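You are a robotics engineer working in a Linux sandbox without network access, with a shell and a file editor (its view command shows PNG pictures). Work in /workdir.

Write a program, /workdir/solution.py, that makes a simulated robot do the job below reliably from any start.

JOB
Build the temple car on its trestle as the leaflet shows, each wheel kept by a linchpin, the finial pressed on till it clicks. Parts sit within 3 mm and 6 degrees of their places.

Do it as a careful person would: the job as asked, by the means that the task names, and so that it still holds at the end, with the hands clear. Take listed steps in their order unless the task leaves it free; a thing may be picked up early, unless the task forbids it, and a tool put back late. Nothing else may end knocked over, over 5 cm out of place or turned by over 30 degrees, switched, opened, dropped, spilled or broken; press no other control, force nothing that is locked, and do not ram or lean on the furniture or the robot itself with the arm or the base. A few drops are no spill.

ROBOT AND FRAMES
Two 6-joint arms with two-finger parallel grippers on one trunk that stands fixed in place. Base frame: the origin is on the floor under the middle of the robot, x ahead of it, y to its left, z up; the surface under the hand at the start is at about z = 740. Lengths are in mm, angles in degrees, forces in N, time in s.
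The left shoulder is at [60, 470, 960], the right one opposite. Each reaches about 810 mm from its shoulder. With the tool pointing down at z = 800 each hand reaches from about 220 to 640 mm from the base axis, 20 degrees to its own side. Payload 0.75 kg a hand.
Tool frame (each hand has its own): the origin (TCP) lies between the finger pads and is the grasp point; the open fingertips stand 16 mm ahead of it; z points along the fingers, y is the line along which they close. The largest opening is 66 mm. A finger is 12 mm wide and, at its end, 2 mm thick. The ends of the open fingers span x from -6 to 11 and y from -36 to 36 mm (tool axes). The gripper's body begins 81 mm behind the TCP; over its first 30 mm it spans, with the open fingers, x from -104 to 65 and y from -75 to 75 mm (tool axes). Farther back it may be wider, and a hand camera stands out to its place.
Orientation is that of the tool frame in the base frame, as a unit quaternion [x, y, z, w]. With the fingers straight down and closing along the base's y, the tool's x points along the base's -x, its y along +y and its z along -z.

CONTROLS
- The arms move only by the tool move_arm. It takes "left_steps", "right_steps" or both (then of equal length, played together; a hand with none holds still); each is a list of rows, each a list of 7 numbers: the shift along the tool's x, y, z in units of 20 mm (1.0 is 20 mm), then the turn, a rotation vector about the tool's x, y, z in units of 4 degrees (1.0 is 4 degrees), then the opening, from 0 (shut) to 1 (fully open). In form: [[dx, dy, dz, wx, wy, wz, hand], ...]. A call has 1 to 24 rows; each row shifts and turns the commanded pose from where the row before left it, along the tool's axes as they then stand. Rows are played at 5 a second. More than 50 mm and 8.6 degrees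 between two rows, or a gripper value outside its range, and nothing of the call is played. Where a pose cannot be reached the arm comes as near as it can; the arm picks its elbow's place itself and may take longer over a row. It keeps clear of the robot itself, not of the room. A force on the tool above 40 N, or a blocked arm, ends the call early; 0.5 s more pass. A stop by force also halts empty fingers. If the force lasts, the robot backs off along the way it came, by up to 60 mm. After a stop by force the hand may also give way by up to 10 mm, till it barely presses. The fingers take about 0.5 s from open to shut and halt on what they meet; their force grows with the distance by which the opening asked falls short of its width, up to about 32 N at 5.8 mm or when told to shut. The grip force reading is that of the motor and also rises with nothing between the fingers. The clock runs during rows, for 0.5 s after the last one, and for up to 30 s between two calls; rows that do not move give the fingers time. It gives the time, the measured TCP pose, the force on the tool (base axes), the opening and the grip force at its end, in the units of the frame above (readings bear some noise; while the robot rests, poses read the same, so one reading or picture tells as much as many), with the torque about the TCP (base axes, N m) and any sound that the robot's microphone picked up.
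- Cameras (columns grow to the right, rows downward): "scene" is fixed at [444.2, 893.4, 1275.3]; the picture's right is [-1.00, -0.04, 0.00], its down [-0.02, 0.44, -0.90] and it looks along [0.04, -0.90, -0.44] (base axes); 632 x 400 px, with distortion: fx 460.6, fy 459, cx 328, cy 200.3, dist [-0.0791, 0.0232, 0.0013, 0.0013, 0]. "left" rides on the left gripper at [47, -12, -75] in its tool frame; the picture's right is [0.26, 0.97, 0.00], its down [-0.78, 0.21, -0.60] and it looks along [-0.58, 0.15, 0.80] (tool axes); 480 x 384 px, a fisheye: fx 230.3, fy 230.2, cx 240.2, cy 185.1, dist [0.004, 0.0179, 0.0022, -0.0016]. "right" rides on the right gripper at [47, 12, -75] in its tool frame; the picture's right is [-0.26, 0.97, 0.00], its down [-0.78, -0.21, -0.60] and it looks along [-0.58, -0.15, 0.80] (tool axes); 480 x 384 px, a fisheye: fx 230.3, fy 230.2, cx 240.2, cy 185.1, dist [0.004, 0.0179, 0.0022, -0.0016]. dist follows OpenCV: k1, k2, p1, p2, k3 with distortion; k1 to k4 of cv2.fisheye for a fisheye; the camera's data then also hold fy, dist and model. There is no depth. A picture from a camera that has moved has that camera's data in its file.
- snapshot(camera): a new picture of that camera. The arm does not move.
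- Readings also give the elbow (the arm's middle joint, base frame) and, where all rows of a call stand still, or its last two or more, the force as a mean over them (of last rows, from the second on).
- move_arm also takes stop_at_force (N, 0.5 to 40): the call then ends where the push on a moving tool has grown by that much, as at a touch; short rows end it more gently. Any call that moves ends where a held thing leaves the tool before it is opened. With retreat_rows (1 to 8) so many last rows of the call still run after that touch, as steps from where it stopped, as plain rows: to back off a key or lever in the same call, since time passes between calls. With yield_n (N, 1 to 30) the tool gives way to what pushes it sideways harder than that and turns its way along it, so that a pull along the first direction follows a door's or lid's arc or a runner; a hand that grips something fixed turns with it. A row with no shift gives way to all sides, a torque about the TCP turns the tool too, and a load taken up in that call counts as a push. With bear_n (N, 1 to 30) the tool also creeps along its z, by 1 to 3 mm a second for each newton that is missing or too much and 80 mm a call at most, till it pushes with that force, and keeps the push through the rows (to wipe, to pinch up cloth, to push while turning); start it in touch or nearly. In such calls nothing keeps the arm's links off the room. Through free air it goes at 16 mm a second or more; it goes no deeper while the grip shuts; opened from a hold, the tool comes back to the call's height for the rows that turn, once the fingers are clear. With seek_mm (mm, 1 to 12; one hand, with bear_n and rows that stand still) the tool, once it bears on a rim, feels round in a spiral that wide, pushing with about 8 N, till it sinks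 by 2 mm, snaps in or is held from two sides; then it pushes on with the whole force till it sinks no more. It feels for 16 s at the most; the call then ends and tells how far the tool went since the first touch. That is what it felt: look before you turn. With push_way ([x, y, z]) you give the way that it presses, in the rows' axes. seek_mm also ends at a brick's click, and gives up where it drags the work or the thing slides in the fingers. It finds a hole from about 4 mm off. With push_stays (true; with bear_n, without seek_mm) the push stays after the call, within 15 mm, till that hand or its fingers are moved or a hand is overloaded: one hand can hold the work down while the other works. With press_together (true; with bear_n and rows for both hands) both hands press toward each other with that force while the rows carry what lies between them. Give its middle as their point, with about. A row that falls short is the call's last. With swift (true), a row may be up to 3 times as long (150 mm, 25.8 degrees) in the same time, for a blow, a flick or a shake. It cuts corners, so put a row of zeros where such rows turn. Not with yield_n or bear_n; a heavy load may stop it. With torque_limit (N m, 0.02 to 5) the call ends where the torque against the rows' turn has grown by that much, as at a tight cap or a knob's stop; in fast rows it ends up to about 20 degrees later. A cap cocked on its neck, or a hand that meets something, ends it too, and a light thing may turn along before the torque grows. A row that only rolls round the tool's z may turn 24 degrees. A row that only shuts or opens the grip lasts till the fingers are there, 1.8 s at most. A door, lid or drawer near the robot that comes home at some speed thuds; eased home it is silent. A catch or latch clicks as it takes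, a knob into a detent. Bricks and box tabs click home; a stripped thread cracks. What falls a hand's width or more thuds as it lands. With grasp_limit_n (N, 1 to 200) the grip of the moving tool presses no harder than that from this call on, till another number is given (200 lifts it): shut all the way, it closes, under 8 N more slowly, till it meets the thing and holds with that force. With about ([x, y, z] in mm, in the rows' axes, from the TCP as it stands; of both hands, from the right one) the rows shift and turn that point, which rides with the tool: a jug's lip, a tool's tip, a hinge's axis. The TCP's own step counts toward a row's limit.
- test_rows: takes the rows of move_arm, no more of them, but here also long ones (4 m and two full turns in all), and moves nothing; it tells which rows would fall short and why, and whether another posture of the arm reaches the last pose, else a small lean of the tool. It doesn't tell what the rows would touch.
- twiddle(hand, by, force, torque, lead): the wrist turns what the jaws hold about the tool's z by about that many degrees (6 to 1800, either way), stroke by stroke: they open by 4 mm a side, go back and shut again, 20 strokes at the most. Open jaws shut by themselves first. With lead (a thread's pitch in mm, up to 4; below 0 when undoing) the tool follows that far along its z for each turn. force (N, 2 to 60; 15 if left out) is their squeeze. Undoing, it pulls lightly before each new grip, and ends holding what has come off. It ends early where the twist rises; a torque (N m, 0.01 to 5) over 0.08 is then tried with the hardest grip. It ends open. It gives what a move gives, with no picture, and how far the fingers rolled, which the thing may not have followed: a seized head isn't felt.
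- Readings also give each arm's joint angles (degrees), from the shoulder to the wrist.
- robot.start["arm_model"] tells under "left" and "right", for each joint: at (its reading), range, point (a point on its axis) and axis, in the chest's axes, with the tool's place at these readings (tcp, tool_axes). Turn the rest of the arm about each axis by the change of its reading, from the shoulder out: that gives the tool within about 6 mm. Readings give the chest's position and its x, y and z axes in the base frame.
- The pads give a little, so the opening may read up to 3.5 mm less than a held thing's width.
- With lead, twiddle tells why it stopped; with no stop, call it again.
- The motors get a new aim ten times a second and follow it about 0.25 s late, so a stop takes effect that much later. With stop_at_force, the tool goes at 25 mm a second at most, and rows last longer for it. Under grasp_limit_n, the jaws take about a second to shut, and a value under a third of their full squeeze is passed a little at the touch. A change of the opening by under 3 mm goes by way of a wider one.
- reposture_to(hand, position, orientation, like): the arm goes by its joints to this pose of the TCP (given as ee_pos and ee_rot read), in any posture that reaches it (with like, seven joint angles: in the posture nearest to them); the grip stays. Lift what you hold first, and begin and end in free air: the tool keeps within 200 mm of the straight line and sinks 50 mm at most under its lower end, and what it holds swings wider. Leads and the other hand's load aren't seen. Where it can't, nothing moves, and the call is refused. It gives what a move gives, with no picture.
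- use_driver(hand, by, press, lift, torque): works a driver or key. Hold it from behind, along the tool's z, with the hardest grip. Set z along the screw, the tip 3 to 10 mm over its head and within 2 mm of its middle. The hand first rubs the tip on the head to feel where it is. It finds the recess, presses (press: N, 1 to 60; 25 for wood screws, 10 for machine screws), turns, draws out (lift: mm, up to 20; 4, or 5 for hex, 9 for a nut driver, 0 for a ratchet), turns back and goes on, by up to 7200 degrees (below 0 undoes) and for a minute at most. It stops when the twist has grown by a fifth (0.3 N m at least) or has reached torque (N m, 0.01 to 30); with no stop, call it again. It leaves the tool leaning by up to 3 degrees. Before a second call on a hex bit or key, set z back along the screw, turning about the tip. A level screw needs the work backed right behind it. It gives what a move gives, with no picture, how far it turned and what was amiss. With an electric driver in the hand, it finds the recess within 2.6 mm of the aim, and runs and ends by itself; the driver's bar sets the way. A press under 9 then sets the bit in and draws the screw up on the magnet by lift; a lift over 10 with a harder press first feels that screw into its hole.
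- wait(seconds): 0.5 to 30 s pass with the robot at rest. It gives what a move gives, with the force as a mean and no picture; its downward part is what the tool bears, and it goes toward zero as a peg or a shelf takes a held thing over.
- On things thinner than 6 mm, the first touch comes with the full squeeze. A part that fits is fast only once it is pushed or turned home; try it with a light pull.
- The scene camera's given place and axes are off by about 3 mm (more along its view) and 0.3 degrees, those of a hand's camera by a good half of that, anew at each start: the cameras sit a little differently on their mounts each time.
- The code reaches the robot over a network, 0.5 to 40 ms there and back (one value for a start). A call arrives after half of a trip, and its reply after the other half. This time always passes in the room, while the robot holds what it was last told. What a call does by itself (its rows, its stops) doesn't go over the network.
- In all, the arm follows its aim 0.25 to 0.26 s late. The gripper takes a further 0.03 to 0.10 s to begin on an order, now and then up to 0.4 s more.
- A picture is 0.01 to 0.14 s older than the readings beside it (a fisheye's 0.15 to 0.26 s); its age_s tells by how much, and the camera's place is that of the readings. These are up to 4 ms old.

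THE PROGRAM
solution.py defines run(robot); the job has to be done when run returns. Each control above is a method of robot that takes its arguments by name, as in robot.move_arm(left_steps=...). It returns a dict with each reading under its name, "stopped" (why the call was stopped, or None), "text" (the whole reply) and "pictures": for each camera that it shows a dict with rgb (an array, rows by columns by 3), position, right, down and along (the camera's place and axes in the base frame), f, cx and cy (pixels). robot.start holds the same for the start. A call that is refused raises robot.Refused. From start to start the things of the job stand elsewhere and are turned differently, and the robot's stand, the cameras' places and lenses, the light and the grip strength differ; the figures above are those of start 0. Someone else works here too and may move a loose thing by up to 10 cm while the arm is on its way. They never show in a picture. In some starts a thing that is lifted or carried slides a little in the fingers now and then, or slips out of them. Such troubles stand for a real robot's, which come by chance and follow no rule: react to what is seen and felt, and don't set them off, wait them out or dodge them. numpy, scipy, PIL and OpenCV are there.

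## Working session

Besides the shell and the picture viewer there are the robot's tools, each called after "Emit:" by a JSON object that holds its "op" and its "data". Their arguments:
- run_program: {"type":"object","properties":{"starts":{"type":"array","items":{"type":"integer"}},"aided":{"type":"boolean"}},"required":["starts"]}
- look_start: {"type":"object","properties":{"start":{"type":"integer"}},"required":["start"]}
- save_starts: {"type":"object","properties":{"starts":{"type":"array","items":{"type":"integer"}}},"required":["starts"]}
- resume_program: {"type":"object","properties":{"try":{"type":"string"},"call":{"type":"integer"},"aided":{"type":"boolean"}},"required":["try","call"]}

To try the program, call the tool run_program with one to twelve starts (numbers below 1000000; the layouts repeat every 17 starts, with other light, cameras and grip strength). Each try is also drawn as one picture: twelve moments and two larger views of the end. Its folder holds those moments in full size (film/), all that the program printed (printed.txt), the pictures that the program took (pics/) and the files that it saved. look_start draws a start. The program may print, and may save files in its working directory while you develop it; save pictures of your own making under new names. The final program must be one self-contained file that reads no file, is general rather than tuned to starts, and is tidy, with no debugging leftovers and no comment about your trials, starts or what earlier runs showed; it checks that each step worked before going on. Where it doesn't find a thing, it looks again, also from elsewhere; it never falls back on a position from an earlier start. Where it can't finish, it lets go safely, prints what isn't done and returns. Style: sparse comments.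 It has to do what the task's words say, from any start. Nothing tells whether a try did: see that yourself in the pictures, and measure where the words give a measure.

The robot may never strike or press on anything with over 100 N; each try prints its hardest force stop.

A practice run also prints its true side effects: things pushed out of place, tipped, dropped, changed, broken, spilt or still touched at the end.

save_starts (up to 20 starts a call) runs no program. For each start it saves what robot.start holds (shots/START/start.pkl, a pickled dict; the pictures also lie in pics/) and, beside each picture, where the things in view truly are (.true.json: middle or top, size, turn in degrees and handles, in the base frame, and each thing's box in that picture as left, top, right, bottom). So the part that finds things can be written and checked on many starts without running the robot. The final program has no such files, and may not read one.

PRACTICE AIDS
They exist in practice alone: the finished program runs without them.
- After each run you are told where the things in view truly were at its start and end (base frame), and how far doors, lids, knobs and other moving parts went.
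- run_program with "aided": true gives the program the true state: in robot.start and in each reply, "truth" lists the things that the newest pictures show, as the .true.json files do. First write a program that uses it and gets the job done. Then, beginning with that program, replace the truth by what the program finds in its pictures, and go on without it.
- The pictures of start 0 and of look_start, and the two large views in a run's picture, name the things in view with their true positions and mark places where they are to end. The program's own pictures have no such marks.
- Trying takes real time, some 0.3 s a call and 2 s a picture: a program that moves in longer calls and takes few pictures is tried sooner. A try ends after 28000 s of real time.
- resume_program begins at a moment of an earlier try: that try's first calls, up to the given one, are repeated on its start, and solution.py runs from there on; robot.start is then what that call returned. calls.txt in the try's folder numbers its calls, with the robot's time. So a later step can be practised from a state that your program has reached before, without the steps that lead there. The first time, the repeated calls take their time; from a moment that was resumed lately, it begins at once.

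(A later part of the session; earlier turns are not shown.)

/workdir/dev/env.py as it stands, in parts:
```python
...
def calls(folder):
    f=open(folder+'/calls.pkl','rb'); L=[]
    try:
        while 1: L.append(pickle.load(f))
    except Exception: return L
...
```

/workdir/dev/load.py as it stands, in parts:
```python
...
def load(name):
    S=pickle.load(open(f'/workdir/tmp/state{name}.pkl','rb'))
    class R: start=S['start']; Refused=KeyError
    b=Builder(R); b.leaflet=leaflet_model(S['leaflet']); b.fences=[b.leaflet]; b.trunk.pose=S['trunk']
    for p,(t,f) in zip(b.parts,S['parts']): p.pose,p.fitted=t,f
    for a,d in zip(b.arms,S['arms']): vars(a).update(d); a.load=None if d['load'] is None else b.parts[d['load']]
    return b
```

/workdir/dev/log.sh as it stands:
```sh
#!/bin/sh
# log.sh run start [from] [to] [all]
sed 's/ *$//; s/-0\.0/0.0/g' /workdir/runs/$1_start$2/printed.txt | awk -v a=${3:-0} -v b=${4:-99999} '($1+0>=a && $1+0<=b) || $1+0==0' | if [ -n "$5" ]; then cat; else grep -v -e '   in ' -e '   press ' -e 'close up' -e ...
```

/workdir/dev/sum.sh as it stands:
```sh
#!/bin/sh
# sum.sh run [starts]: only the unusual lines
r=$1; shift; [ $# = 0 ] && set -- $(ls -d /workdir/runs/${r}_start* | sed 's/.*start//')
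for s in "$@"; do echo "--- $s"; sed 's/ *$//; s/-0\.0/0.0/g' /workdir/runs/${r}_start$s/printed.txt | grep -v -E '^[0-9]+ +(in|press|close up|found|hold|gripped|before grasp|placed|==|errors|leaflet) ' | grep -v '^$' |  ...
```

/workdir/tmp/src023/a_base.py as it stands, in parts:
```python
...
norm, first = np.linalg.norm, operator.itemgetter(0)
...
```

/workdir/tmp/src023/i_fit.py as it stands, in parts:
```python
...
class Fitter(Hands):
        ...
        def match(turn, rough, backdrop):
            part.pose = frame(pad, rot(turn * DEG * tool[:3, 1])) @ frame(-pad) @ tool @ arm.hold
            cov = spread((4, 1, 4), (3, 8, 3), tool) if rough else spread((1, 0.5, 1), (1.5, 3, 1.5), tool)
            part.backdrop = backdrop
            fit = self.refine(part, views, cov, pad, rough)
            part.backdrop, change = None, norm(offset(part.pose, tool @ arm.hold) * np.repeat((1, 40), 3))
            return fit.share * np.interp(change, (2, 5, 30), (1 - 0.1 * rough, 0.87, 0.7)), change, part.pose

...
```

Emit:
{"op": "run_program", "data": {"starts": [140,141,142,143,144,145,146,147,148,149,150,151], "aided": true}}

```text
start 140: the program ran to its end; ended at 1384 s after 1095 calls; force stops 0; side effects: none; picture: runs/023_start140/film.png
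truly, at the start (base frame, mm): red wheel middle [406.0, 127.0, 786.0], turned 38.0 degrees; black linchpin middle [529.0, 208.0, 779.0], turned -90.0 degrees; red wheel middle [439.0, 263.0, 786.0], turned -90.0 degrees; black linchpin middle [529.0, 253.0, 779.0], turned -90.0 degrees; red wheel middle [380.0, -109.0, 786.0], turned 50.0 degrees; black linchpin middle [529.0, -112.0, 779.0], turned -90.0 degrees; red wheel middle [397.0, -188.0, 786.0], turned -2.0 degrees; black linchpin middle [529.0, -157.0, 779.0], turned -90.0 degrees; green pillar middle [619.0, 203.0, 806.0], turned -90.0 degrees; green pillar middle [619.0, 258.0, 806.0], turned -90.0 degrees; green pillar middle [619.0, -107.0, 806.0], turned -90.0 degrees; green pillar middle [619.0, -162.0, 806.0], turned -90.0 degrees; lotus seat middle [343.0, 285.0, 764.0], turned -157.0 degrees; car roof middle [463.0, 358.0, 803.0], turned -80.0 degrees; orange dome middle [369.0, -265.0, 767.0], turned 178.0 degrees; blue dome middle [472.0, -51.0, 766.0], turned -61.0 degrees
truly, at the end (base frame, mm): red wheel middle [517.0, 112.0, 789.0], turned -90.0 degrees; black linchpin middle [517.0, 130.0, 795.0], turned 166.0 degrees; red wheel middle [613.0, 111.0, 789.0], turned 90.0 degrees; black linchpin middle [613.0, 130.0, 795.0], turned -75.0 degrees; red wheel middle [517.0, -14.0, 789.0], turned -90.0 degrees; black linchpin middle [517.0, -34.0, 795.0], turned 13.0 degrees; red wheel middle [613.0, -13.0, 789.0], turned 90.0 degrees; black linchpin middle [613.0, -34.0, 795.0], turned -130.0 degrees; green pillar middle [526.0, 86.0, 854.0], turned -102.0 degrees; green pillar middle [603.0, 87.0, 854.0], turned -87.0 degrees; green pillar middle [527.0, 10.0, 854.0], turned -76.0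 degrees; green pillar middle [603.0, 10.0, 854.0], turned -112.0 degrees; lotus seat middle [565.0, 48.0, 844.0], turned 162.0 degrees; car roof middle [565.0, 48.0, 933.0], turned 179.0 degrees; orange dome middle [565.0, 49.0, 921.0], turned -108.0 degrees; blue dome middle [565.0, 48.0, 938.0], turned -72.0 degrees

start 141: the program ran to its end; ended at 1413 s after 1093 calls; force stops 0; side effects: none; picture: runs/023_start141/film.png
truly, at the start (base frame, mm): red wheel middle [408.0, 8.0, 786.0], turned -4.0 degrees; black linchpin middle [479.0, 108.0, 779.0], turned -90.0 degrees; red wheel middle [333.0, 134.0, 786.0], turned 86.0 degrees; black linchpin middle [479.0, 153.0, 779.0], turned -90.0 degrees; red wheel middle [319.0, -240.0, 786.0], turned 111.0 degrees; black linchpin middle [479.0, -212.0, 779.0], turned -90.0 degrees; red wheel middle [293.0, -312.0, 768.0], turned 21.0 degrees; black linchpin middle [479.0, -257.0, 779.0], turned -90.0 degrees; green pillar middle [569.0, 103.0, 806.0], turned -90.0 degrees; green pillar middle [569.0, 158.0, 806.0], turned -90.0 degrees; green pillar middle [569.0, -207.0, 806.0], turned -90.0 degrees; green pillar middle [569.0, -262.0, 806.0], turned -90.0 degrees; lotus seat middle [337.0, 258.0, 782.0], turned 140.0 degrees; car roof middle [544.0, 273.0, 812.0], turned -90.0 degrees; orange dome middle [529.0, -418.0, 767.0], turned -68.0 degrees; blue dome middle [296.0, -138.0, 758.0], turned 49.0 degrees
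truly, at the end (base frame, mm): red wheel middle [466.0, 9.0, 789.0], turned -90.0 degrees; black linchpin middle [465.0, 30.0, 795.0], turned -97.0 degrees; red wheel middle [562.0, 9.0, 789.0], turned 90.0 degrees; black linchpin middle [562.0, 29.0, 795.0], turned -91.0 degrees; red wheel middle [562.0, -114.0, 789.0], turned -90.0 degrees; black linchpin middle [466.0, -134.0, 795.0], turned -108.0 degrees; red wheel middle [466.0, -114.0, 789.0], turned -90.0 degrees; black linchpin middle [562.0, -135.0, 795.0], turned -107.0 degrees; green pillar middle [476.0, -14.0, 854.0], turned -108.0 degrees; green pillar middle [552.0, -14.0, 854.0], turned -124.0 degrees; green pillar middle [476.0, -91.0, 854.0], turned -73.0 degrees; green pillar middle [552.0, -90.0, 854.0], turned -88.0 degrees; lotus seat middle [514.0, -53.0, 844.0], turned -157.0 degrees; car roof middle [514.0, -52.0, 933.0], turned 90.0 degrees; orange dome middle [515.0, -52.0, 921.0], turned -161.0 degrees; blue dome middle [514.0, -52.0, 938.0], turned -41.0 degrees

start 142: the program ran to its end; ended at 1123 s after 748 calls; force stops 0; side effects: none; picture: runs/023_start142/film.png
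truly, at the start (base frame, mm): red wheel middle [348.0, -10.0, 786.0], turned 164.0 degrees; black linchpin middle [479.0, 108.0, 779.0], turned -90.0 degrees; red wheel middle [321.0, 150.0, 786.0], turned -146.0 degrees; black linchpin middle [479.0, 153.0, 779.0], turned -90.0 degrees; red wheel middle [429.0, -203.0, 786.0], turned -5.0 degrees; black linchpin middle [479.0, -212.0, 779.0], turned -90.0 degrees; red wheel middle [389.0, -267.0, 786.0], turned -90.0 degrees; black linchpin middle [479.0, -257.0, 779.0], turned -90.0 degrees; green pillar middle [569.0, 103.0, 806.0], turned -90.0 degrees; green pillar middle [569.0, 158.0, 806.0], turned -90.0 degrees; green pillar middle [569.0, -207.0, 806.0], turned -90.0 degrees; green pillar middle [569.0, -262.0, 806.0], turned -90.0 degrees; lotus seat middle [535.0, 369.0, 782.0], turned -178.0 degrees; car roof middle [544.0, 273.0, 812.0], turned -90.0 degrees; orange dome middle [627.0, -233.0, 767.0], turned -158.0 degrees; blue dome middle [516.0, -333.0, 766.0], turned 76.0 degrees
truly, at the end (base frame, mm): red wheel middle [467.0, 11.0, 789.0], turned 90.0 degrees; black linchpin middle [466.0, 30.0, 795.0], turned -90.0 degrees; red wheel middle [562.0, 10.0, 789.0], turned 90.0 degrees; black linchpin middle [562.0, 30.0, 795.0], turned -73.0 degrees; red wheel middle [466.0, -115.0, 789.0], turned 90.0 degrees; black linchpin middle [467.0, -133.0, 795.0], turned -119.0 degrees; red wheel middle [562.0, -114.0, 789.0], turned -90.0 degrees; black linchpin middle [563.0, -134.0, 795.0], turned 61.0 degrees; green pillar middle [553.0, -14.0, 854.0], turned -88.0 degrees; green pillar middle [705.0, 70.0, 749.0], turned 170.0 degrees; green pillar middle [477.0, -14.0, 854.0], turned -86.0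 degrees; green pillar middle [552.0, -90.0, 854.0], turned -110.0 degrees; lotus seat middle [515.0, -52.0, 844.0], turned 177.0 degrees; car roof middle [544.0, 273.0, 812.0], turned -90.0 degrees; orange dome middle [627.0, -233.0, 767.0], turned -158.0 degrees; blue dome middle [516.0, -333.0, 766.0], turned 76.0 degrees

start 143: the program ran to its end; ended at 1319 s after 1065 calls; force stops 0; side effects: none; picture: runs/023_start143/film.png
truly, at the start (base frame, mm): red wheel middle [350.0, 156.0, 786.0], turned -81.0 degrees; black linchpin middle [479.0, 258.0, 779.0], turned -90.0 degrees; red wheel middle [331.0, 299.0, 786.0], turned 111.0 degrees; black linchpin middle [479.0, 303.0, 779.0], turned -90.0 degrees; red wheel middle [321.0, 11.0, 786.0], turned 76.0 degrees; black linchpin middle [479.0, -62.0, 779.0], turned -90.0 degrees; red wheel middle [426.0, -89.0, 786.0], turned -28.0 degrees; black linchpin middle [479.0, -107.0, 779.0], turned -90.0 degrees; green pillar middle [569.0, 253.0, 806.0], turned -90.0 degrees; green pillar middle [569.0, 308.0, 806.0], turned -90.0 degrees; green pillar middle [569.0, -57.0, 806.0], turned -90.0 degrees; green pillar middle [569.0, -112.0, 806.0], turned -90.0 degrees; lotus seat middle [358.0, 108.0, 782.0], turned 91.0 degrees; car roof middle [544.0, 423.0, 812.0], turned -90.0 degrees; orange dome middle [517.0, 7.0, 767.0], turned 145.0 degrees; blue dome middle [305.0, -119.0, 761.0], turned 27.0 degrees
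truly, at the end (base frame, mm): red wheel middle [467.0, 161.0, 789.0], turned 90.0 degrees; black linchpin middle [467.0, 180.0, 795.0], turned -64.0 degrees; red wheel middle [562.0, 160.0, 789.0], turned -90.0 degrees; black linchpin middle [563.0, 180.0, 795.0], turned -69.0 degrees; red wheel middle [466.0, 36.0, 789.0], turned 90.0 degrees; black linchpin middle [467.0, 17.0, 795.0], turned -90.0 degrees; red wheel middle [562.0, 37.0, 789.0], turned 90.0 degrees; black linchpin middle [563.0, 17.0, 795.0], turned -24.0 degrees; green pillar middle [476.0, 136.0, 854.0], turned -105.0 degrees; green pillar middle [553.0, 136.0, 854.0], turned -80.0 degrees; green pillar middle [476.0, 60.0, 854.0], turned -82.0 degrees; green pillar middle [553.0, 60.0, 854.0], turned -103.0 degrees; lotus seat middle [514.0, 98.0, 844.0], turned 144.0 degrees; car roof middle [515.0, 98.0, 933.0], turned 180.0 degrees; orange dome middle [515.0, 98.0, 921.0], turned -34.0 degrees; blue dome middle [515.0, 97.0, 938.0], turned 72.0 degrees

start 144: the program ran to its end; ended at 1162 s after 991 calls; force stops 0; side effects: none; picture: runs/023_start144/film.png
truly, at the start (base frame, mm): red wheel middle [377.0, 138.0, 786.0], turned 72.0 degrees; black linchpin middle [529.0, 158.0, 779.0], turned -90.0 degrees; red wheel middle [405.0, 316.0, 786.0], turned -60.0 degrees; black linchpin middle [529.0, 203.0, 779.0], turned -90.0 degrees; red wheel middle [435.0, -65.0, 786.0], turned 107.0 degrees; black linchpin middle [529.0, -162.0, 779.0], turned -90.0 degrees; red wheel middle [366.0, -219.0, 786.0], turned -29.0 degrees; black linchpin middle [529.0, -207.0, 779.0], turned -90.0 degrees; green pillar middle [619.0, 153.0, 806.0], turned -90.0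 degrees; green pillar middle [619.0, 208.0, 806.0], turned -90.0 degrees; green pillar middle [619.0, -157.0, 806.0], turned -90.0 degrees; green pillar middle [619.0, -212.0, 806.0], turned -90.0 degrees; lotus seat middle [396.0, 52.0, 782.0], turned 130.0 degrees; car roof middle [594.0, 323.0, 812.0], turned -90.0 degrees; orange dome middle [569.0, -368.0, 767.0], turned -126.0 degrees; blue dome middle [666.0, -101.0, 766.0], turned 22.0 degrees
truly, at the end (base frame, mm): red wheel middle [516.0, 60.0, 789.0], turned 90.0 degrees; black linchpin middle [517.0, 80.0, 795.0], turned 166.0 degrees; red wheel middle [612.0, 60.0, 789.0], turned -90.0 degrees; black linchpin middle [612.0, 80.0, 795.0], turned -50.0 degrees; red wheel middle [612.0, -63.0, 789.0], turned 90.0 degrees; black linchpin middle [517.0, -83.0, 795.0], turned 13.0 degrees; red wheel middle [516.0, -63.0, 789.0], turned 90.0 degrees; black linchpin middle [613.0, -83.0, 795.0], turned -130.0 degrees; green pillar middle [526.0, 37.0, 854.0], turned -104.0 degrees; green pillar middle [603.0, 37.0, 854.0], turned -124.0 degrees; green pillar middle [527.0, -39.0, 854.0], turned -75.0 degrees; green pillar middle [603.0, -39.0, 854.0], turned -106.0 degrees; lotus seat middle [565.0, -1.0, 844.0], turned 168.0 degrees; car roof middle [565.0, -1.0, 933.0], turned 180.0 degrees; orange dome middle [565.0, 0.0, 921.0], turned -55.0 degrees; blue dome middle [565.0, -1.0, 938.0], turned 26.0 degrees

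start 145: the program ran to its end; ended at 1279 s after 1077 calls; force stops 0; side effects: none; picture: runs/023_start145/film.png
truly, at the start (base frame, mm): red wheel middle [375.0, 36.0, 786.0], turned 85.0 degrees; black linchpin middle [479.0, 108.0, 779.0], turned -90.0 degrees; red wheel middle [362.0, 184.0, 786.0], turned 104.0 degrees; black linchpin middle [479.0, 153.0, 779.0], turned -90.0 degrees; red wheel middle [358.0, -195.0, 786.0], turned -27.0 degrees; black linchpin middle [479.0, -212.0, 779.0], turned -90.0 degrees; red wheel middle [331.0, -308.0, 786.0], turned 35.0 degrees; black linchpin middle [479.0, -257.0, 779.0], turned -90.0 degrees; green pillar middle [569.0, 103.0, 806.0], turned -90.0 degrees; green pillar middle [569.0, 158.0, 806.0], turned -90.0 degrees; green pillar middle [569.0, -207.0, 806.0], turned -90.0 degrees; green pillar middle [569.0, -262.0, 806.0], turned -90.0 degrees; lotus seat middle [383.0, 298.0, 782.0], turned 136.0 degrees; car roof middle [544.0, 273.0, 812.0], turned -90.0 degrees; orange dome middle [466.0, -414.0, 767.0], turned 151.0 degrees; blue dome middle [296.0, -150.0, 757.0], turned -63.0 degrees
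truly, at the end (base frame, mm): red wheel middle [466.0, 11.0, 789.0], turned 90.0 degrees; black linchpin middle [467.0, 30.0, 795.0], turned 167.0 degrees; red wheel middle [562.0, 10.0, 789.0], turned 90.0 degrees; black linchpin middle [562.0, 30.0, 795.0], turned -75.0 degrees; red wheel middle [467.0, -115.0, 789.0], turned -90.0 degrees; black linchpin middle [466.0, -134.0, 795.0], turned -105.0 degrees; red wheel middle [563.0, -114.0, 789.0], turned -90.0 degrees; black linchpin middle [563.0, -134.0, 795.0], turned -107.0 degrees; green pillar middle [476.0, -14.0, 854.0], turned -101.0 degrees; green pillar middle [552.0, -14.0, 854.0], turned -122.0 degrees; green pillar middle [553.0, -90.0, 854.0], turned -92.0 degrees; green pillar middle [476.0, -90.0, 854.0], turned 165.0 degrees; lotus seat middle [514.0, -52.0, 844.0], turned -160.0 degrees; car roof middle [515.0, -52.0, 933.0], turned -90.0 degrees; orange dome middle [515.0, -52.0, 921.0], turned 11.0 degrees; blue dome middle [515.0, -52.0, 938.0], turned -137.0 degrees

start 146: the program ran to its end; ended at 1421 s after 1183 calls; force stops 0; side effects: none; picture: runs/023_start146/film.png
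truly, at the start (base frame, mm): red wheel middle [331.0, 149.0, 786.0], turned -69.0 degrees; black linchpin middle [479.0, 208.0, 779.0], turned -90.0 degrees; red wheel middle [412.0, 301.0, 786.0], turned 100.0 degrees; black linchpin middle [479.0, 253.0, 779.0], turned -90.0 degrees; red wheel middle [371.0, -12.0, 786.0], turned -62.0 degrees; black linchpin middle [479.0, -112.0, 779.0], turned -90.0 degrees; red wheel middle [389.0, -135.0, 786.0], turned 121.0 degrees; black linchpin middle [479.0, -157.0, 779.0], turned -90.0 degrees; green pillar middle [569.0, 203.0, 806.0], turned -90.0 degrees; green pillar middle [569.0, 258.0, 806.0], turned -90.0 degrees; green pillar middle [569.0, -107.0, 806.0], turned -90.0 degrees; green pillar middle [569.0, -162.0, 806.0], turned -90.0 degrees; lotus seat middle [629.0, 245.0, 782.0], turned 137.0 degrees; car roof middle [544.0, 373.0, 812.0], turned -90.0 degrees; orange dome middle [643.0, -334.0, 763.0], turned -129.0 degrees; blue dome middle [643.0, -192.0, 761.0], turned 47.0 degrees
truly, at the end (base frame, mm): red wheel middle [467.0, 111.0, 789.0], turned 89.0 degrees; black linchpin middle [467.0, 131.0, 795.0], turned -62.0 degrees; red wheel middle [563.0, 109.0, 789.0], turned -91.0 degrees; black linchpin middle [563.0, 130.0, 795.0], turned 101.0 degrees; red wheel middle [466.0, -12.0, 789.0], turned -91.0 degrees; black linchpin middle [465.0, -33.0, 795.0], turned 10.0 degrees; red wheel middle [562.0, -13.0, 789.0], turned 89.0 degrees; black linchpin middle [561.0, -34.0, 795.0], turned -103.0 degrees; green pillar middle [476.0, 87.0, 854.0], turned -105.0 degrees; green pillar middle [553.0, 86.0, 854.0], turned -82.0 degrees; green pillar middle [476.0, 11.0, 854.0], turned -74.0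 degrees; green pillar middle [552.0, 10.0, 854.0], turned -106.0 degrees; lotus seat middle [515.0, 49.0, 844.0], turned 96.0 degrees; car roof middle [514.0, 48.0, 933.0], turned 180.0 degrees; orange dome middle [514.0, 48.0, 921.0], turned -101.0 degrees; blue dome middle [514.0, 49.0, 938.0], turned 49.0 degrees

start 147: the program ran to its end; ended at 1832 s after 972 calls; force stops 0; side effects: none; picture: runs/023_start147/film.png
truly, at the start (base frame, mm): red wheel middle [368.0, 113.0, 786.0], turned -106.0 degrees; black linchpin middle [479.0, 208.0, 779.0], turned -90.0 degrees; red wheel middle [319.0, 228.0, 786.0], turned -160.0 degrees; black linchpin middle [479.0, 253.0, 779.0], turned -90.0 degrees; red wheel middle [389.0, -102.0, 786.0], turned -90.0 degrees; black linchpin middle [479.0, -112.0, 779.0], turned -90.0 degrees; red wheel middle [419.0, -135.0, 786.0], turned 92.0 degrees; black linchpin middle [479.0, -157.0, 779.0], turned -90.0 degrees; green pillar middle [569.0, 203.0, 806.0], turned -90.0 degrees; green pillar middle [569.0, 258.0, 806.0], turned -90.0 degrees; green pillar middle [569.0, -107.0, 806.0], turned -90.0 degrees; green pillar middle [569.0, -162.0, 806.0], turned -90.0 degrees; lotus seat middle [658.0, 211.0, 757.0], turned -90.0 degrees; car roof middle [372.0, 396.0, 803.0], turned -118.0 degrees; orange dome middle [304.0, -180.0, 762.0], turned 121.0 degrees; blue dome middle [663.0, -285.0, 748.0], turned -137.0 degrees
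truly, at the end (base frame, mm): red wheel middle [466.0, 111.0, 789.0], turned -90.0 degrees; black linchpin middle [466.0, 130.0, 795.0], turned 137.0 degrees; red wheel middle [562.0, 111.0, 789.0], turned -90.0 degrees; black linchpin middle [562.0, 130.0, 795.0], turned -70.0 degrees; red wheel middle [466.0, -14.0, 789.0], turned -90.0 degrees; black linchpin middle [563.0, -33.0, 795.0], turned 14.0 degrees; red wheel middle [562.0, -14.0, 789.0], turned 90.0 degrees; black linchpin middle [499.0, -155.0, 764.0], turned -171.0 degrees; green pillar middle [459.0, 331.0, 767.0], turned -90.0 degrees; green pillar middle [569.0, 258.0, 806.0], turned -90.0 degrees; green pillar middle [569.0, -107.0, 806.0], turned -90.0 degrees; green pillar middle [569.0, -162.0, 806.0], turned -90.0 degrees; lotus seat middle [658.0, 211.0, 757.0], turned -90.0 degrees; car roof middle [372.0, 396.0, 803.0], turned -118.0 degrees; orange dome middle [304.0, -180.0, 762.0], turned 121.0 degrees; blue dome middle [663.0, -285.0, 748.0], turned -137.0 degrees

start 148: the program ran to its end; ended at 1426 s after 1152 calls; force stops 0; side effects: none; picture: runs/023_start148/film.png
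truly, at the start (base frame, mm): red wheel middle [400.0, 79.0, 786.0], turned -3.0 degrees; black linchpin middle [479.0, 208.0, 779.0], turned -90.0 degrees; red wheel middle [324.0, 237.0, 786.0], turned 2.0 degrees; black linchpin middle [479.0, 253.0, 779.0], turned -90.0 degrees; red wheel middle [356.0, -36.0, 786.0], turned 166.0 degrees; black linchpin middle [479.0, -112.0, 779.0], turned -90.0 degrees; red wheel middle [356.0, -157.0, 786.0], turned 1.0 degrees; black linchpin middle [479.0, -157.0, 779.0], turned -90.0 degrees; green pillar middle [569.0, 203.0, 806.0], turned -90.0 degrees; green pillar middle [569.0, 258.0, 806.0], turned -90.0 degrees; green pillar middle [569.0, -107.0, 806.0], turned -90.0 degrees; green pillar middle [569.0, -162.0, 806.0], turned -90.0 degrees; lotus seat middle [459.0, 428.0, 782.0], turned -97.0 degrees; car roof middle [356.0, 359.0, 803.0], turned -93.0 degrees; orange dome middle [505.0, -230.0, 767.0], turned 89.0 degrees; blue dome middle [452.0, -391.0, 760.0], turned -64.0 degrees
truly, at the end (base frame, mm): red wheel middle [466.0, 110.0, 789.0], turned -89.0 degrees; black linchpin middle [562.0, 130.0, 795.0], turned 139.0 degrees; red wheel middle [562.0, 112.0, 789.0], turned 91.0 degrees; black linchpin middle [468.0, -34.0, 795.0], turned 39.0 degrees; red wheel middle [467.0, -15.0, 789.0], turned -89.0 degrees; black linchpin middle [466.0, 130.0, 795.0], turned -128.0 degrees; red wheel middle [563.0, -14.0, 789.0], turned 91.0 degrees; black linchpin middle [564.0, -33.0, 795.0], turned -106.0 degrees; green pillar middle [477.0, 10.0, 854.0], turned 7.0 degrees; green pillar middle [552.0, 87.0, 854.0], turned -92.0 degrees; green pillar middle [476.0, 86.0, 854.0], turned -90.0 degrees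; green pillar middle [553.0, 11.0, 854.0], turned -92.0 degrees; lotus seat middle [514.0, 48.0, 844.0], turned -65.0 degrees; car roof middle [515.0, 49.0, 933.0], turned -179.0 degrees; orange dome middle [515.0, 49.0, 921.0], turned 83.0 degrees; blue dome middle [515.0, 49.0, 938.0], turned 52.0 degrees

start 149: the program ran to its end; ended at 4113 s after 2213 calls; force stops 0; side effects: none; picture: runs/023_start149/film.png
truly, at the start (base frame, mm): red wheel middle [356.0, 141.0, 786.0], turned 167.0 degrees; black linchpin middle [479.0, 208.0, 779.0], turned -90.0 degrees; red wheel middle [332.0, 274.0, 786.0], turned 180.0 degrees; black linchpin middle [479.0, 253.0, 779.0], turned -90.0 degrees; red wheel middle [343.0, 9.0, 786.0], turned -109.0 degrees; black linchpin middle [479.0, -112.0, 779.0], turned -90.0 degrees; red wheel middle [389.0, -167.0, 786.0], turned -90.0 degrees; black linchpin middle [479.0, -157.0, 779.0], turned -90.0 degrees; green pillar middle [569.0, 203.0, 806.0], turned -90.0 degrees; green pillar middle [569.0, 258.0, 806.0], turned -90.0 degrees; green pillar middle [569.0, -107.0, 806.0], turned -90.0 degrees; green pillar middle [569.0, -162.0, 806.0], turned -90.0 degrees; lotus seat middle [391.0, 418.0, 782.0], turned -165.0 degrees; car roof middle [544.0, 373.0, 812.0], turned -90.0 degrees; orange dome middle [563.0, -48.0, 767.0], turned -93.0 degrees; blue dome middle [545.0, -354.0, 766.0], turned 174.0 degrees
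truly, at the end (base frame, mm): red wheel middle [467.0, 110.0, 789.0], turned -90.0 degrees; black linchpin middle [467.0, 130.0, 795.0], turned 139.0 degrees; red wheel middle [563.0, 109.0, 789.0], turned -90.0 degrees; black linchpin middle [562.0, 129.0, 795.0], turned -79.0 degrees; red wheel middle [466.0, -13.0, 789.0], turned -89.0 degrees; black linchpin middle [466.0, -34.0, 795.0], turned 13.0 degrees; red wheel middle [562.0, -14.0, 789.0], turned -90.0 degrees; black linchpin middle [562.0, -34.0, 795.0], turned -105.0 degrees; green pillar middle [476.0, 86.0, 854.0], turned -106.0 degrees; green pillar middle [553.0, 86.0, 854.0], turned -77.0 degrees; green pillar middle [476.0, 10.0, 854.0], turned -79.0 degrees; green pillar middle [552.0, 10.0, 854.0], turned -108.0 degrees; lotus seat middle [514.0, 48.0, 844.0], turned 84.0 degrees; car roof middle [514.0, 48.0, 933.0], turned -90.0 degrees; orange dome middle [515.0, 48.0, 921.0], turned 162.0 degrees; blue dome middle [515.0, 48.0, 938.0], turned 147.0 degrees

start 150: the program ran to its end; ended at 1240 s after 1014 calls; force stops 0; side effects: none; picture: runs/023_start150/film.png
truly, at the start (base frame, mm): red wheel middle [322.0, 120.0, 786.0], turned -175.0 degrees; black linchpin middle [479.0, 208.0, 779.0], turned -90.0 degrees; red wheel middle [316.0, 236.0, 786.0], turned -52.0 degrees; black linchpin middle [479.0, 253.0, 779.0], turned -90.0 degrees; red wheel middle [415.0, -87.0, 786.0], turned -155.0 degrees; black linchpin middle [479.0, -112.0, 779.0], turned -90.0 degrees; red wheel middle [433.0, -176.0, 786.0], turned 136.0 degrees; black linchpin middle [479.0, -157.0, 779.0], turned -90.0 degrees; green pillar middle [569.0, 203.0, 806.0],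 turned -90.0 degrees; green pillar middle [569.0, 258.0, 806.0], turned -90.0 degrees; green pillar middle [569.0, -107.0, 806.0], turned -90.0 degrees; green pillar middle [569.0, -162.0, 806.0], turned -90.0 degrees; lotus seat middle [395.0, 113.0, 782.0], turned 151.0 degrees; car roof middle [544.0, 373.0, 812.0], turned -90.0 degrees; orange dome middle [327.0, -67.0, 767.0], turned 173.0 degrees; blue dome middle [375.0, -317.0, 766.0], turned 162.0 degrees
truly, at the end (base frame, mm): red wheel middle [466.0, 109.0, 789.0], turned -90.0 degrees; black linchpin middle [466.0, 130.0, 795.0], turned -73.0 degrees; red wheel middle [562.0, 111.0, 789.0], turned 90.0 degrees; black linchpin middle [563.0, 130.0, 795.0], turned -76.0 degrees; red wheel middle [466.0, -13.0, 789.0], turned -90.0 degrees; black linchpin middle [467.0, -33.0, 795.0], turned 13.0 degrees; red wheel middle [563.0, -13.0, 789.0], turned -90.0 degrees; black linchpin middle [563.0, -33.0, 795.0], turned -119.0 degrees; green pillar middle [476.0, 86.0, 854.0], turned -102.0 degrees; green pillar middle [553.0, 86.0, 854.0], turned -75.0 degrees; green pillar middle [477.0, 10.0, 854.0], turned -79.0 degrees; green pillar middle [553.0, 10.0, 854.0], turned -104.0 degrees; lotus seat middle [514.0, 48.0, 844.0], turned 99.0 degrees; car roof middle [515.0, 49.0, 933.0], turned -90.0 degrees; orange dome middle [515.0, 49.0, 921.0], turned 147.0 degrees; blue dome middle [515.0, 49.0, 938.0], turned 123.0 degrees

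start 151: the program ran to its end; ended at 1297 s after 1085 calls; force stops 0; side effects: none; picture: runs/023_start151/film.png
truly, at the start (base frame, mm): red wheel middle [345.0, 77.0, 786.0], turned 131.0 degrees; black linchpin middle [479.0, 208.0, 779.0], turned -90.0 degrees; red wheel middle [319.0, 240.0, 786.0], turned 34.0 degrees; black linchpin middle [479.0, 253.0, 779.0], turned -90.0 degrees; red wheel middle [316.0, -115.0, 786.0], turned -161.0 degrees; black linchpin middle [479.0, -112.0, 779.0], turned -90.0 degrees; red wheel middle [324.0, -182.0, 786.0], turned 103.0 degrees; black linchpin middle [479.0, -157.0, 779.0], turned -90.0 degrees; green pillar middle [569.0, 203.0, 806.0], turned -90.0 degrees; green pillar middle [569.0, 258.0, 806.0], turned -90.0 degrees; green pillar middle [569.0, -107.0, 806.0], turned -90.0 degrees; green pillar middle [569.0, -162.0, 806.0], turned -90.0 degrees; lotus seat middle [382.0, 293.0, 782.0], turned -109.0 degrees; car roof middle [431.0, 402.0, 803.0], turned -98.0 degrees; orange dome middle [522.0, -348.0, 767.0], turned -52.0 degrees; blue dome middle [405.0, -338.0, 766.0], turned 21.0 degrees
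truly, at the end (base frame, mm): red wheel middle [466.0, 110.0, 789.0], turned -90.0 degrees; black linchpin middle [466.0, 130.0, 795.0], turned -49.0 degrees; red wheel middle [562.0, 110.0, 789.0], turned -90.0 degrees; black linchpin middle [562.0, 130.0, 795.0], turned -82.0 degrees; red wheel middle [466.0, -15.0, 789.0], turned 90.0 degrees; black linchpin middle [467.0, -33.0, 795.0], turned 15.0 degrees; red wheel middle [563.0, -13.0, 789.0], turned 90.0 degrees; black linchpin middle [563.0, -34.0, 795.0], turned -106.0 degrees; green pillar middle [476.0, 86.0, 854.0], turned -103.0 degrees; green pillar middle [552.0, 87.0, 854.0], turned -91.0 degrees; green pillar middle [476.0, 10.0, 854.0], turned -81.0 degrees; green pillar middle [552.0, 11.0, 854.0], turned -92.0 degrees; lotus seat middle [515.0, 48.0, 844.0], turned -60.0 degrees; car roof middle [514.0, 49.0, 933.0], turned -90.0 degrees; orange dome middle [514.0, 49.0, 921.0], turned -49.0 degrees; blue dome middle [514.0, 49.0, 938.0], turned -6.0 degrees
```

```bash
cd /workdir; N=22 dev/sum.sh 023 | grep -v -e 'has slipped in' -e 'left the fingers' -e PLAN | cut -c1-100
```

```text
--- 140
 200 set down 5.43 [-160.0 -45.0 0.0] [0.0 0.0 1.0]
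 240 DROP wheel [-140.2 -141.7 66.7]
249 the wheel is not where it was seen
281 the wheel is not where it was seen
 906 DROP blue dome [-55.3 -51.0 241.7]
 1034 DROP finial [32.9 -234.9 112.7]
1064 the finial has slid in the fingers
 The temple car is built.
 calls 1095 min 38 cpu 132 MB 397
--- 141
 705 DROP roof [-2.5 63.8 272.2]
734 the roof is not where it was seen
765 the roof has slid in the fingers
 811 DROP orange dome [33.1 -75.0 228.8]
 853 handover 3.83 [41.1 29.0 98.4 94.3 43.5 -26.8]
 1039 DROP finial [11.6 -42.9 264.9]
 The temple car is built.
 calls 1093 min 37 cpu 136 MB 381
--- 142
 481 DROP pillar [76.1 185.5 163.3]
628 the pillar is out of reach
633 the pillar is out of reach
637 the pillar is out of reach
 Not done: pillar, roof, orange dome, blue dome, white dome, finial.
 calls 748 min 30 cpu 217 MB 352
--- 143
 96 set down 5.93 [5.0 -345.0 0.0] [0.0 0.0 1.0]
 663 DROP pillar [37.6 -125.6 102.0]
 782 DROP orange dome [14.1 -34.5 264.1]
793 the orange dome is not where it was seen
801 the orange dome is not where it was seen
 821 handover 3.69 [39.6 35.8 102.4 117.9 61.2 -100.2]
 961 DROP white dome [-57.5 -106.6 140.6]
 The temple car is built.
 calls 1065 min 34 cpu 116 MB 396
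--- 144
 91 DROP wheel [-106.8 -136.0 66.2]
 649 DROP pillar [-6.0 -67.8 124.6]
660 the pillar is not where it was seen
 776 DROP orange dome [30.3 -303.3 71.2]
 The temple car is built.
 calls 991 min 32 cpu 92 MB 351
--- 145
 173 JAM wheel [1.4 2.1 -0.6]
 313 JAM linchpin [1.1 -0.2 23.2]
 601 DROP pillar [92.6 -203.0 167.7]
 810 DROP orange dome [12.7 -42.9 255.3]
839 the orange dome has slid in the fingers
 839 handover 3.82 [73.8 38.8 80.5 -79.8 65.5 -68.7]
 1022 DROP finial [54.4 -246.2 102.2]
 The temple car is built.
 calls 1077 min 34 cpu 94 MB 351
--- 146
 236 JAM wheel [1.2 -2.2 -0.4]
 276 JAM wheel [0.8 -2.2 -0.7]
 720 DROP pillar [35.9 -129.1 91.1]
754 the pillar would not go on
 755 STOP clock: 884.3 left_ee_pos: [417.6, 124.7, 857.9] left_ee_rot: [-0.168, 0.788, -0.558, 0.198
756 the right arm stopped: stopped in row 1 (right hand): the held thing left the tool; the commande
 836 JAM pillar [1.3 1.4 10.5]
 884 DROP roof [28.7 87.3 215.9]
 1116 DROP finial [-1.6 -40.2 243.7]
1152 the finial has slid in the fingers
 The temple car is built.
 calls 1183 min 39 cpu 109 MB 370
--- 147
 292 DROP linchpin [-26.9 -194.5 63.0]
397 the linchpin is out of reach
426 the linchpin is out of reach
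450 the linchpin is out of reach
472 the linchpin is not where it was seen
 491 set down 4.58 [-100.0 285.0 8.9] [1.0 0.0 0.0]
522 the linchpin is not where it was seen
 Not done: linchpin, lotus seat, pillar, pillar, pillar, pillar, roof, orange dome, blue dome, white
 calls 972 min 44 cpu 484 MB 387
--- 148
 206 DROP wheel [-125.1 -90.2 71.0]
 284 DROP linchpin [-23.7 185.9 63.2]
 452 set down 5.40 [-100.0 285.0 8.9] [1.0 0.0 0.0]
 494 set down 4.38 [-205.0 30.0 8.9] [1.0 0.0 0.0]
 537 set down 5.80 [-142.3 -45.0 2.8] [-1.0 0.0 0.1]
593 the linchpin has slid in the fingers
 749 JAM pillar [0.7 0.7 8.5]
 894 DROP roof [-63.5 236.8 126.3]
 The temple car is built.
 calls 1152 min 37 cpu 131 MB 351
--- 149
 100 set down 4.97 [-100.0 -345.0 0.0] [0.0 0.0 1.0]
 845 DROP blue dome [48.8 -96.6 217.4]
 922 set down 13.43 [-160.0 -345.0 22.0] [0.0 0.0 -1.0]
 923 DROP white dome [128.6 -216.3 58.7]
 2213 Traceback (most recent call last):
   File "solution.py", line 1828, in main
     while done < len(STEPS) and builder.build(*STEPS[done]):
                                 ~~~~~~~~~~~~~^^^^^^^^^^^^^^
   File "solution.py", line 1803, in build
     self.take_stock()
     ~~~~~~~~~~~~~~~^^
   File "solution.py", line 1298, in take_stock
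     views = self.survey(next(self.angles))
   File "solution.py", line 1182, in survey
     if self.face(arm, spot * mirror, toward(rot(turn * EZ) @ way * mirror, 6), (290,)):
        ~~~~~~~~~^^^^^^^^^^^^^^^^^^^^^^^^^^^^^^^^^^^^^^^^^^^^^^^^^^^^^^^^^^^^^^^^^^^^^^
   File "solution.py", line 1075, in face
--- 150
 744 DROP orange dome [-162.9 -70.3 117.7]
 884 DROP white dome [82.6 -124.0 172.3]
 958 DROP finial [61.3 -156.7 154.5]
 The temple car is built.
 calls 1014 min 34 cpu 92 MB 350
--- 151
48 the wheel has slid in the fingers
 48 set down 2.92 [-70.0 270.0 28.4] [1.0 0.0 0.0]
 482 JAM linchpin [0.7 0.8 15.2]
 534 DROP lotus seat [-51.9 119.5 107.4]
 799 DROP roof [-4.0 119.3 225.2]
 976 set down 4.96 [-160.0 -270.0 0.0] [0.0 0.0 1.0]
 977 DROP white dome [-190.5 -297.4 35.0]
 The temple car is built.
 calls 1085 min 35 cpu 106 MB 349
```

```bash
cd /workdir && dev/log.sh 023 145 150 205 all | grep -v '^[A-Za-z]' | grep -v -e 'close up'| cut -c1-110 | tail -n +8 | head -36; echo;  dev/log.sh 023 146 215 305 all | grep -v '^[A-Za-z]' | grep -v -e 'close up' | grep -B5 -e JAM -e placed -e hold| cut -c1-110; echo; dev/log.sh 023 151 30 130 | grep -v '^[A-Za-z]'; dev/log.sh 023 146 715 790 | grep -v '^[A-Za-z]'
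```

```text
162    in 33.60 [0.5 33.7 0.5] [-0.1 0.0 0.0] [-0.7 -0.4 1.1] (-9.10 7.10 0.50)
163    in 28.60 [0.0 28.2 0.3] [-0.1 0.0 0.0] [-0.8 -0.2 1.0] (-9.30 7.40 2.40)
164    in 23.60 [-0.2 23.6 0.0] [-0.1 0.0 0.0] [-0.7 -0.3 1.0] (-8.70 7.30 1.40)
165    in 18.60 [0.5 18.4 0.6] [-0.1 0.0 0.0] [-0.9 -0.2 0.7] (-9.10 8.20 1.80)
166    in 13.60 [0.8 13.8 -0.2] [-0.1 0.0 0.1] [-1.2 -0.3 0.8] (-9.30 8.30 1.20)
167    in 8.60 [-0.2 9.3 0.1] [-0.1 0.0 0.0] [-1.2 -0.6 0.8] (-10.00 8.20 0.90)
168    in 3.60 [0.0 4.1 0.1] [0.1 -0.1 0.0] [-1.2 -0.9 0.8] (-9.30 9.70 2.30)
169    in 1.60 [0.8 2.9 -0.2] [0.1 0.0 0.1] [-1.5 -1.4 0.8] (-9.80 10.70 2.50)
170    in 0.00 [1.1 2.6 -0.3] [0.0 -0.1 0.1] [-2.0 -2.6 1.0] (-11.90 13.70 2.80)
171    in 0.00 [1.3 2.4 -0.4] [-0.1 0.0 0.1] [-2.6 -3.7 1.2] (-10.70 13.30 3.50)
172    in 0.00 [1.3 2.2 -0.5] [-0.3 0.0 0.2] [-2.6 -4.7 1.4] (-12.80 15.00 3.90)
173    in 0.00 [1.4 2.1 -0.6] [-0.3 0.0 0.2] [-2.6 -5.6 1.7] (-10.90 15.80 3.70)
173 JAM wheel [1.4 2.1 -0.6]
191   hold (0.64 0.58) [-0.2 0.2 0.0 0.1 -0.1 0.0]
196    in 45.10 [-0.3 45.4 -0.5] [0.1 -0.1 0.3] [-1.7 -0.5 0.6] (-10.10 6.30 0.90)
197    in 43.10 [-0.8 43.0 -0.4] [0.1 -0.1 0.1] [-1.4 -0.5 0.8] (-8.80 6.30 2.00)
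198    in 41.10 [-0.6 40.9 -0.6] [0.1 -0.1 0.0] [-1.1 -0.4 1.1] (-8.10 6.60 1.20)
199    in 39.10 [-0.1 39.2 0.3] [0.2 -0.1 0.0] [-1.0 -0.5 1.0] (-8.40 7.10 1.70)
200    in 37.10 [-0.3 37.5 0.1] [0.2 -0.1 0.0] [-0.9 -0.7 0.9] (-9.60 7.10 1.70)
201    in 35.10 [0.1 36.0 -0.4] [0.2 -0.1 0.0] [-1.0 -1.1 1.1] (-7.90 7.40 2.10)
202    in 33.10 [0.4 33.1 0.3] [0.2 -0.1 0.0] [-1.2 -1.1 1.0] (-8.90 6.90 1.60)
203    in 28.10 [-0.1 28.6 0.1] [0.1 -0.1 0.0] [-1.1 -1.3 1.0] (-8.40 6.70 1.00)
204    in 23.10 [-0.2 22.6 -0.2] [0.1 -0.1 0.0] [-1.0 -1.1 1.1] (-8.30 8.00 1.70)
205    in 18.10 [0.2 17.4 0.2] [0.1 -0.2 0.0] [-1.1 -0.8 1.0] (-9.50 8.00 0.30)


232    in 1.10 [0.5 -3.1 -0.6] [0.2 0.2 -0.6] [0.6 3.6 3.5] (-12.20 -12.30 2.50)
233    in 0.00 [0.9 -2.7 -0.6] [0.3 0.3 -0.5] [0.2 4.8 3.8] (-11.50 -13.10 1.60)
234    in 0.00 [1.2 -2.5 -0.3] [0.3 0.2 -0.6] [-0.3 6.0 3.9] (-13.70 -16.70 3.90)
235    in 0.00 [1.2 -2.3 -0.3] [0.3 0.2 -0.6] [-0.9 7.0 4.1] (-14.50 -16.90 4.20)
236    in 0.00 [1.2 -2.2 -0.4] [0.3 0.2 -0.4] [-1.0 7.6 4.2] (-12.40 -16.90 3.60)
236 JAM wheel [1.2 -2.2 -0.4]
254   hold (0.71 0.64) [-0.3 -0.1 -0.1 -0.1 -0.2 -0.1]
--
272    in 0.70 [0.8 -2.9 -0.6] [0.2 0.1 -0.3] [0.4 3.9 2.8] (-11.90 -13.00 2.40)
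273    in 0.00 [0.8 -2.8 -0.7] [0.2 0.1 -0.3] [0.0 5.2 3.1] (-12.10 -13.20 2.50)
274    in 0.00 [0.9 -2.5 -0.8] [0.4 0.1 -0.6] [-0.4 6.3 3.5] (-14.10 -16.70 4.40)
275    in 0.00 [0.8 -2.4 -0.7] [0.3 0.0 -0.6] [-0.7 7.2 3.8] (-13.80 -16.50 3.60)
276    in 0.00 [0.8 -2.2 -0.7] [0.4 0.1 -0.6] [-1.0 7.2 4.1] (-14.70 -17.70 4.40)
276 JAM wheel [0.8 -2.2 -0.7]
295   hold (0.70 0.63) [0.2 0.0 0.3 0.2 -0.1 -0.2]

36 gripped 56.80 56.40 [-0.3 0.2 -1.0]
48   hold (0.56 0.56) [0.5 0.2 -1.6 -16.2 1.6 -4.3]
48 TROUBLE
48 set down 2.92 [-70.0 270.0 28.4] [1.0 0.0 0.0]
56   hold (0.62 0.56) [-0.4 0.2 0.3 -0.1 0.2 0.6]
74 placed wheel [0.3 2.2 -0.2 0.0 0.4 -0.3] 0.55
80 == wheel [48.0 62.8 31.8] left 1.68 1.00 tilt 72.00 [-69.7 272.2 28.2] 148.90
84 before grasp wheel [0.4 0.2 0.1 0.0 0.1 0.2] 0.79 82.77
92 gripped 56.80 56.00 [1.1 0.4 0.3]
106   hold (0.43 0.38) [0.2 0.0 0.7 -1.3 0.2 -1.2]

715 gripped 15.00 13.30 [0.1 1.3 0.1]
720 DROP pillar [35.9 -129.1 91.1]
722 TROUBLE
729   hold (0.03 0.05 0.12 0.06 0.12 0.11 0.12 0.08 0.08 0.14) [0.8 36.4 14.5 62.9 -3.3 1.1]
734   hold (0.06 0.08 0.05 0.08 0.11 0.07 0.12 0.07 0.08 0.06) [5.1 -25.2 18.0 -43.7 -4.2 3.6]
739   hold (0.03 0.07 0.13 0.10 0.13 0.08 0.11 0.08 0.08 0.14) [1.5 36.3 14.1 63.1 -3.8 0.7]
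744   hold (0.04 0.08 0.12 0.08 0.16 0.05 0.14 0.06 0.07 0.06) [4.3 -16.8 13.2 -28.2 -4.3 2.1]
749   hold (0.03 0.04 0.13 0.06 0.15 0.09 0.13 0.09 0.09 0.12) [4.1 -17.2 13.4 -28.7 -5.1 1.9]
754   hold (0.04 0.07 0.11 0.07 0.17 0.04 0.14 0.06 0.08 0.07) [4.2 -17.0 13.1 -27.6 -4.7 1.8]
754 TROUBLE
755 STOP clock: 884.3 left_ee_pos: [417.6, 124.7, 857.9] left_ee_rot: [-0.168, 0.788, -0.558, 0.198] left_force: [-0.1, 1.3, -0.6] left_moment: [-0.21, -0.14, 0.03] left_
756 TROUBLE
762 == pillar [-38.0 -38.0 51.0] right 3.31 3.04 tilt 84.00 [-13.0 -108.6 8.9] 904.00
764 before grasp pillar [-0.8 -0.3 0.3 -0.4 -0.2 0.0] 0.82 166.34
772 gripped 15.00 13.30 [0.3 -0.8 -1.0]
```

```bash
cd /workdir && cat > dev/wheels.py <<'EOF'
import pickle,sys,re,glob,numpy as np
OFF={2:(0,100),4:(50,0),5:(0,-100),6:(0,-100),9:(0,-100),7:(0,50),16:(0,50),8:(50,-50)}; R=[]
for d in sorted(x for r in sys.argv[1:] for x in glob.glob(f'/workdir/runs/{r}_*')):
    s=int(d.split('start')[1]); o=np.r_[np.array((514,48))+OFF.get(s%17,0),758]; P={}
    for l in open(d+'/printed.txt'):
        if m:=re.match(r'\d+ == wheel \[(.*?)\] (\w+) (\S+) \S+ tilt (\S+)',l): goal=np.array(m[1].split(),float); info=(m[2][0],m[3],m[4])
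        if m:=re.match(r'\d+ +in \S+ \[(.*?)\] \[.*?\] \[(.*?)\]',l): last=np.array(m[1].split(),float); bias=np.array(m[2].split(),float)
        if m:=re.match(r'(\d+) placed wheel \[(.*?)\]',l): P[int(m[1])]=(goal,last,bias,np.array(m[2].split(),float),info)
    f=open(d+'/calls.pkl','rb')
    for n in range(max(P,default=0)+1):
        r=pickle.load(f)[2]
        if n+1 in P: pre=r.get('truth') or []
        if n in P:
            g,last,bias,pl,info=P[n]; sg=np.sign(g[1])
            for t in pre+(r.get('truth') or []):
                c=np.array(t['centre'])-o
                if 'wheel' in t['name'] and np.linalg.norm(c-g)<10: R.append((int(g[0]),int(sg),s,f'read {sg*(g+last)[1]:.1f} bias {sg*bias[1]:.1f} seen {sg*(g[1]+pl[1]):.1f} true {abs(c[1]):.0f}',*info)); break
for r in sorted(R): print(*r)
EOF
python dev/wheels.py 023 | awk '{printf "%s%s", $0, (NR%2?"   |   ":"\n")}'
```

```text
-48 -1 140 read 63.2 bias -0.4 seen 62.3 true 63 r 3.45 48.00   |   -48 -1 141 read 62.8 bias -2.2 seen 63.4 true 63 r 1.10 60.00
-48 -1 142 read 63.1 bias -0.8 seen 63.9 true 63 r 1.23 60.00   |   -48 -1 143 read 62.9 bias -2.0 seen 62.8 true 63 r 1.67 60.00
-48 -1 144 read 63.1 bias -1.0 seen 62.9 true 62 r 2.57 -36.00   |   -48 -1 145 read 63.0 bias -1.2 seen 63.0 true 63 r 1.09 60.00
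-48 -1 146 read 62.6 bias -3.4 seen 63.0 true 62 r 1.27 60.00   |   -48 -1 147 read 63.1 bias -1.6 seen 63.8 true 63 r 1.22 60.00
-48 -1 148 read 64.0 bias -4.7 seen 63.4 true 63 r 2.18 60.00   |   -48 -1 149 read 64.3 bias -3.3 seen 64.5 true 65 r 1.38 60.00
-48 -1 150 read 64.6 bias -4.8 seen 64.4 true 65 r 1.30 60.00   |   -48 -1 151 read 64.5 bias -5.8 seen 64.7 true 65 r 1.33 60.00
-48 1 140 read 63.4 bias -1.0 seen 64.3 true 64 l 1.15 60.00   |   -48 1 141 read 63.2 bias -3.7 seen 63.5 true 63 l 1.32 60.00
-48 1 142 read 63.4 bias -1.8 seen 63.3 true 63 l 1.63 -48.00   |   -48 1 143 read 63.0 bias -1.2 seen 63.3 true 63 l 1.21 60.00
-48 1 144 read 62.5 bias -1.5 seen 62.9 true 63 l 1.26 60.00   |   -48 1 145 read 63.8 bias -5.5 seen 64.0 true 64 l 1.27 60.00
-48 1 146 read 63.0 bias -0.8 seen 63.7 true 63 l 1.32 60.00   |   -48 1 147 read 63.2 bias -1.0 seen 63.5 true 64 l 1.15 60.00
-48 1 148 read 62.4 bias -2.0 seen 62.6 true 63 l 1.16 60.00   |   -48 1 149 read 63.5 bias -1.0 seen 63.7 true 64 l 1.35 72.00
-48 1 150 read 61.8 bias -1.4 seen 61.4 true 61 l 1.12 60.00   |   -48 1 151 read 63.3 bias -1.3 seen 62.9 true 63 l 1.63 72.00
48 -1 140 read 63.5 bias -1.8 seen 62.5 true 63 r 4.11 -56.00   |   48 -1 141 read 61.8 bias -0.9 seen 62.0 true 62 r 1.58 72.00
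48 -1 142 read 63.1 bias -0.7 seen 62.9 true 63 r 1.63 72.00   |   48 -1 143 read 63.1 bias -1.4 seen 62.6 true 62 r 3.38 -56.00
48 -1 144 read 62.4 bias -1.8 seen 63.0 true 62 r 2.70 -60.00   |   48 -1 145 read 62.4 bias -0.1 seen 62.2 true 62 r 1.59 72.00
48 -1 146 read 61.9 bias -2.3 seen 61.7 true 61 r 2.23 -60.00   |   48 -1 147 read 62.9 bias -1.5 seen 63.8 true 63 r 2.41 -60.00
48 -1 148 read 63.3 bias -0.8 seen 63.0 true 62 r 2.35 -60.00   |   48 -1 149 read 63.0 bias -1.3 seen 62.9 true 63 r 2.41 -60.00
48 -1 150 read 63.0 bias -0.8 seen 62.4 true 62 r 2.44 -60.00   |   48 -1 151 read 63.0 bias -1.6 seen 62.9 true 62 r 2.32 -60.00
48 1 140 read 62.7 bias -1.9 seen 62.8 true 63 l 1.93 72.00   |   48 1 141 read 62.5 bias -1.3 seen 61.9 true 62 l 2.41 -60.00
48 1 142 read 62.8 bias -1.5 seen 62.2 true 62 l 2.37 -60.00   |   48 1 143 read 62.7 bias -1.1 seen 62.1 true 63 l 1.60 72.00
48 1 144 read 63.5 bias -1.6 seen 63.4 true 64 l 3.55 -60.00   |   48 1 145 read 63.5 bias -0.5 seen 63.0 true 63 l 2.37 -60.00
48 1 146 read 62.8 bias -0.6 seen 63.1 true 63 l 1.59 72.00   |   48 1 147 read 63.4 bias -0.4 seen 63.3 true 63 l 1.59 72.00
48 1 148 read 63.1 bias -1.6 seen 63.2 true 64 l 1.60 72.00   |   48 1 149 read 63.2 bias -2.3 seen 63.2 true 63 l 1.58 72.00
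48 1 150 read 63.2 bias -0.8 seen 63.0 true 63 l 1.59 72.00   |   48 1 151 read 62.3 bias -1.4 seen 62.1 true 63 l 1.68 72.00
```

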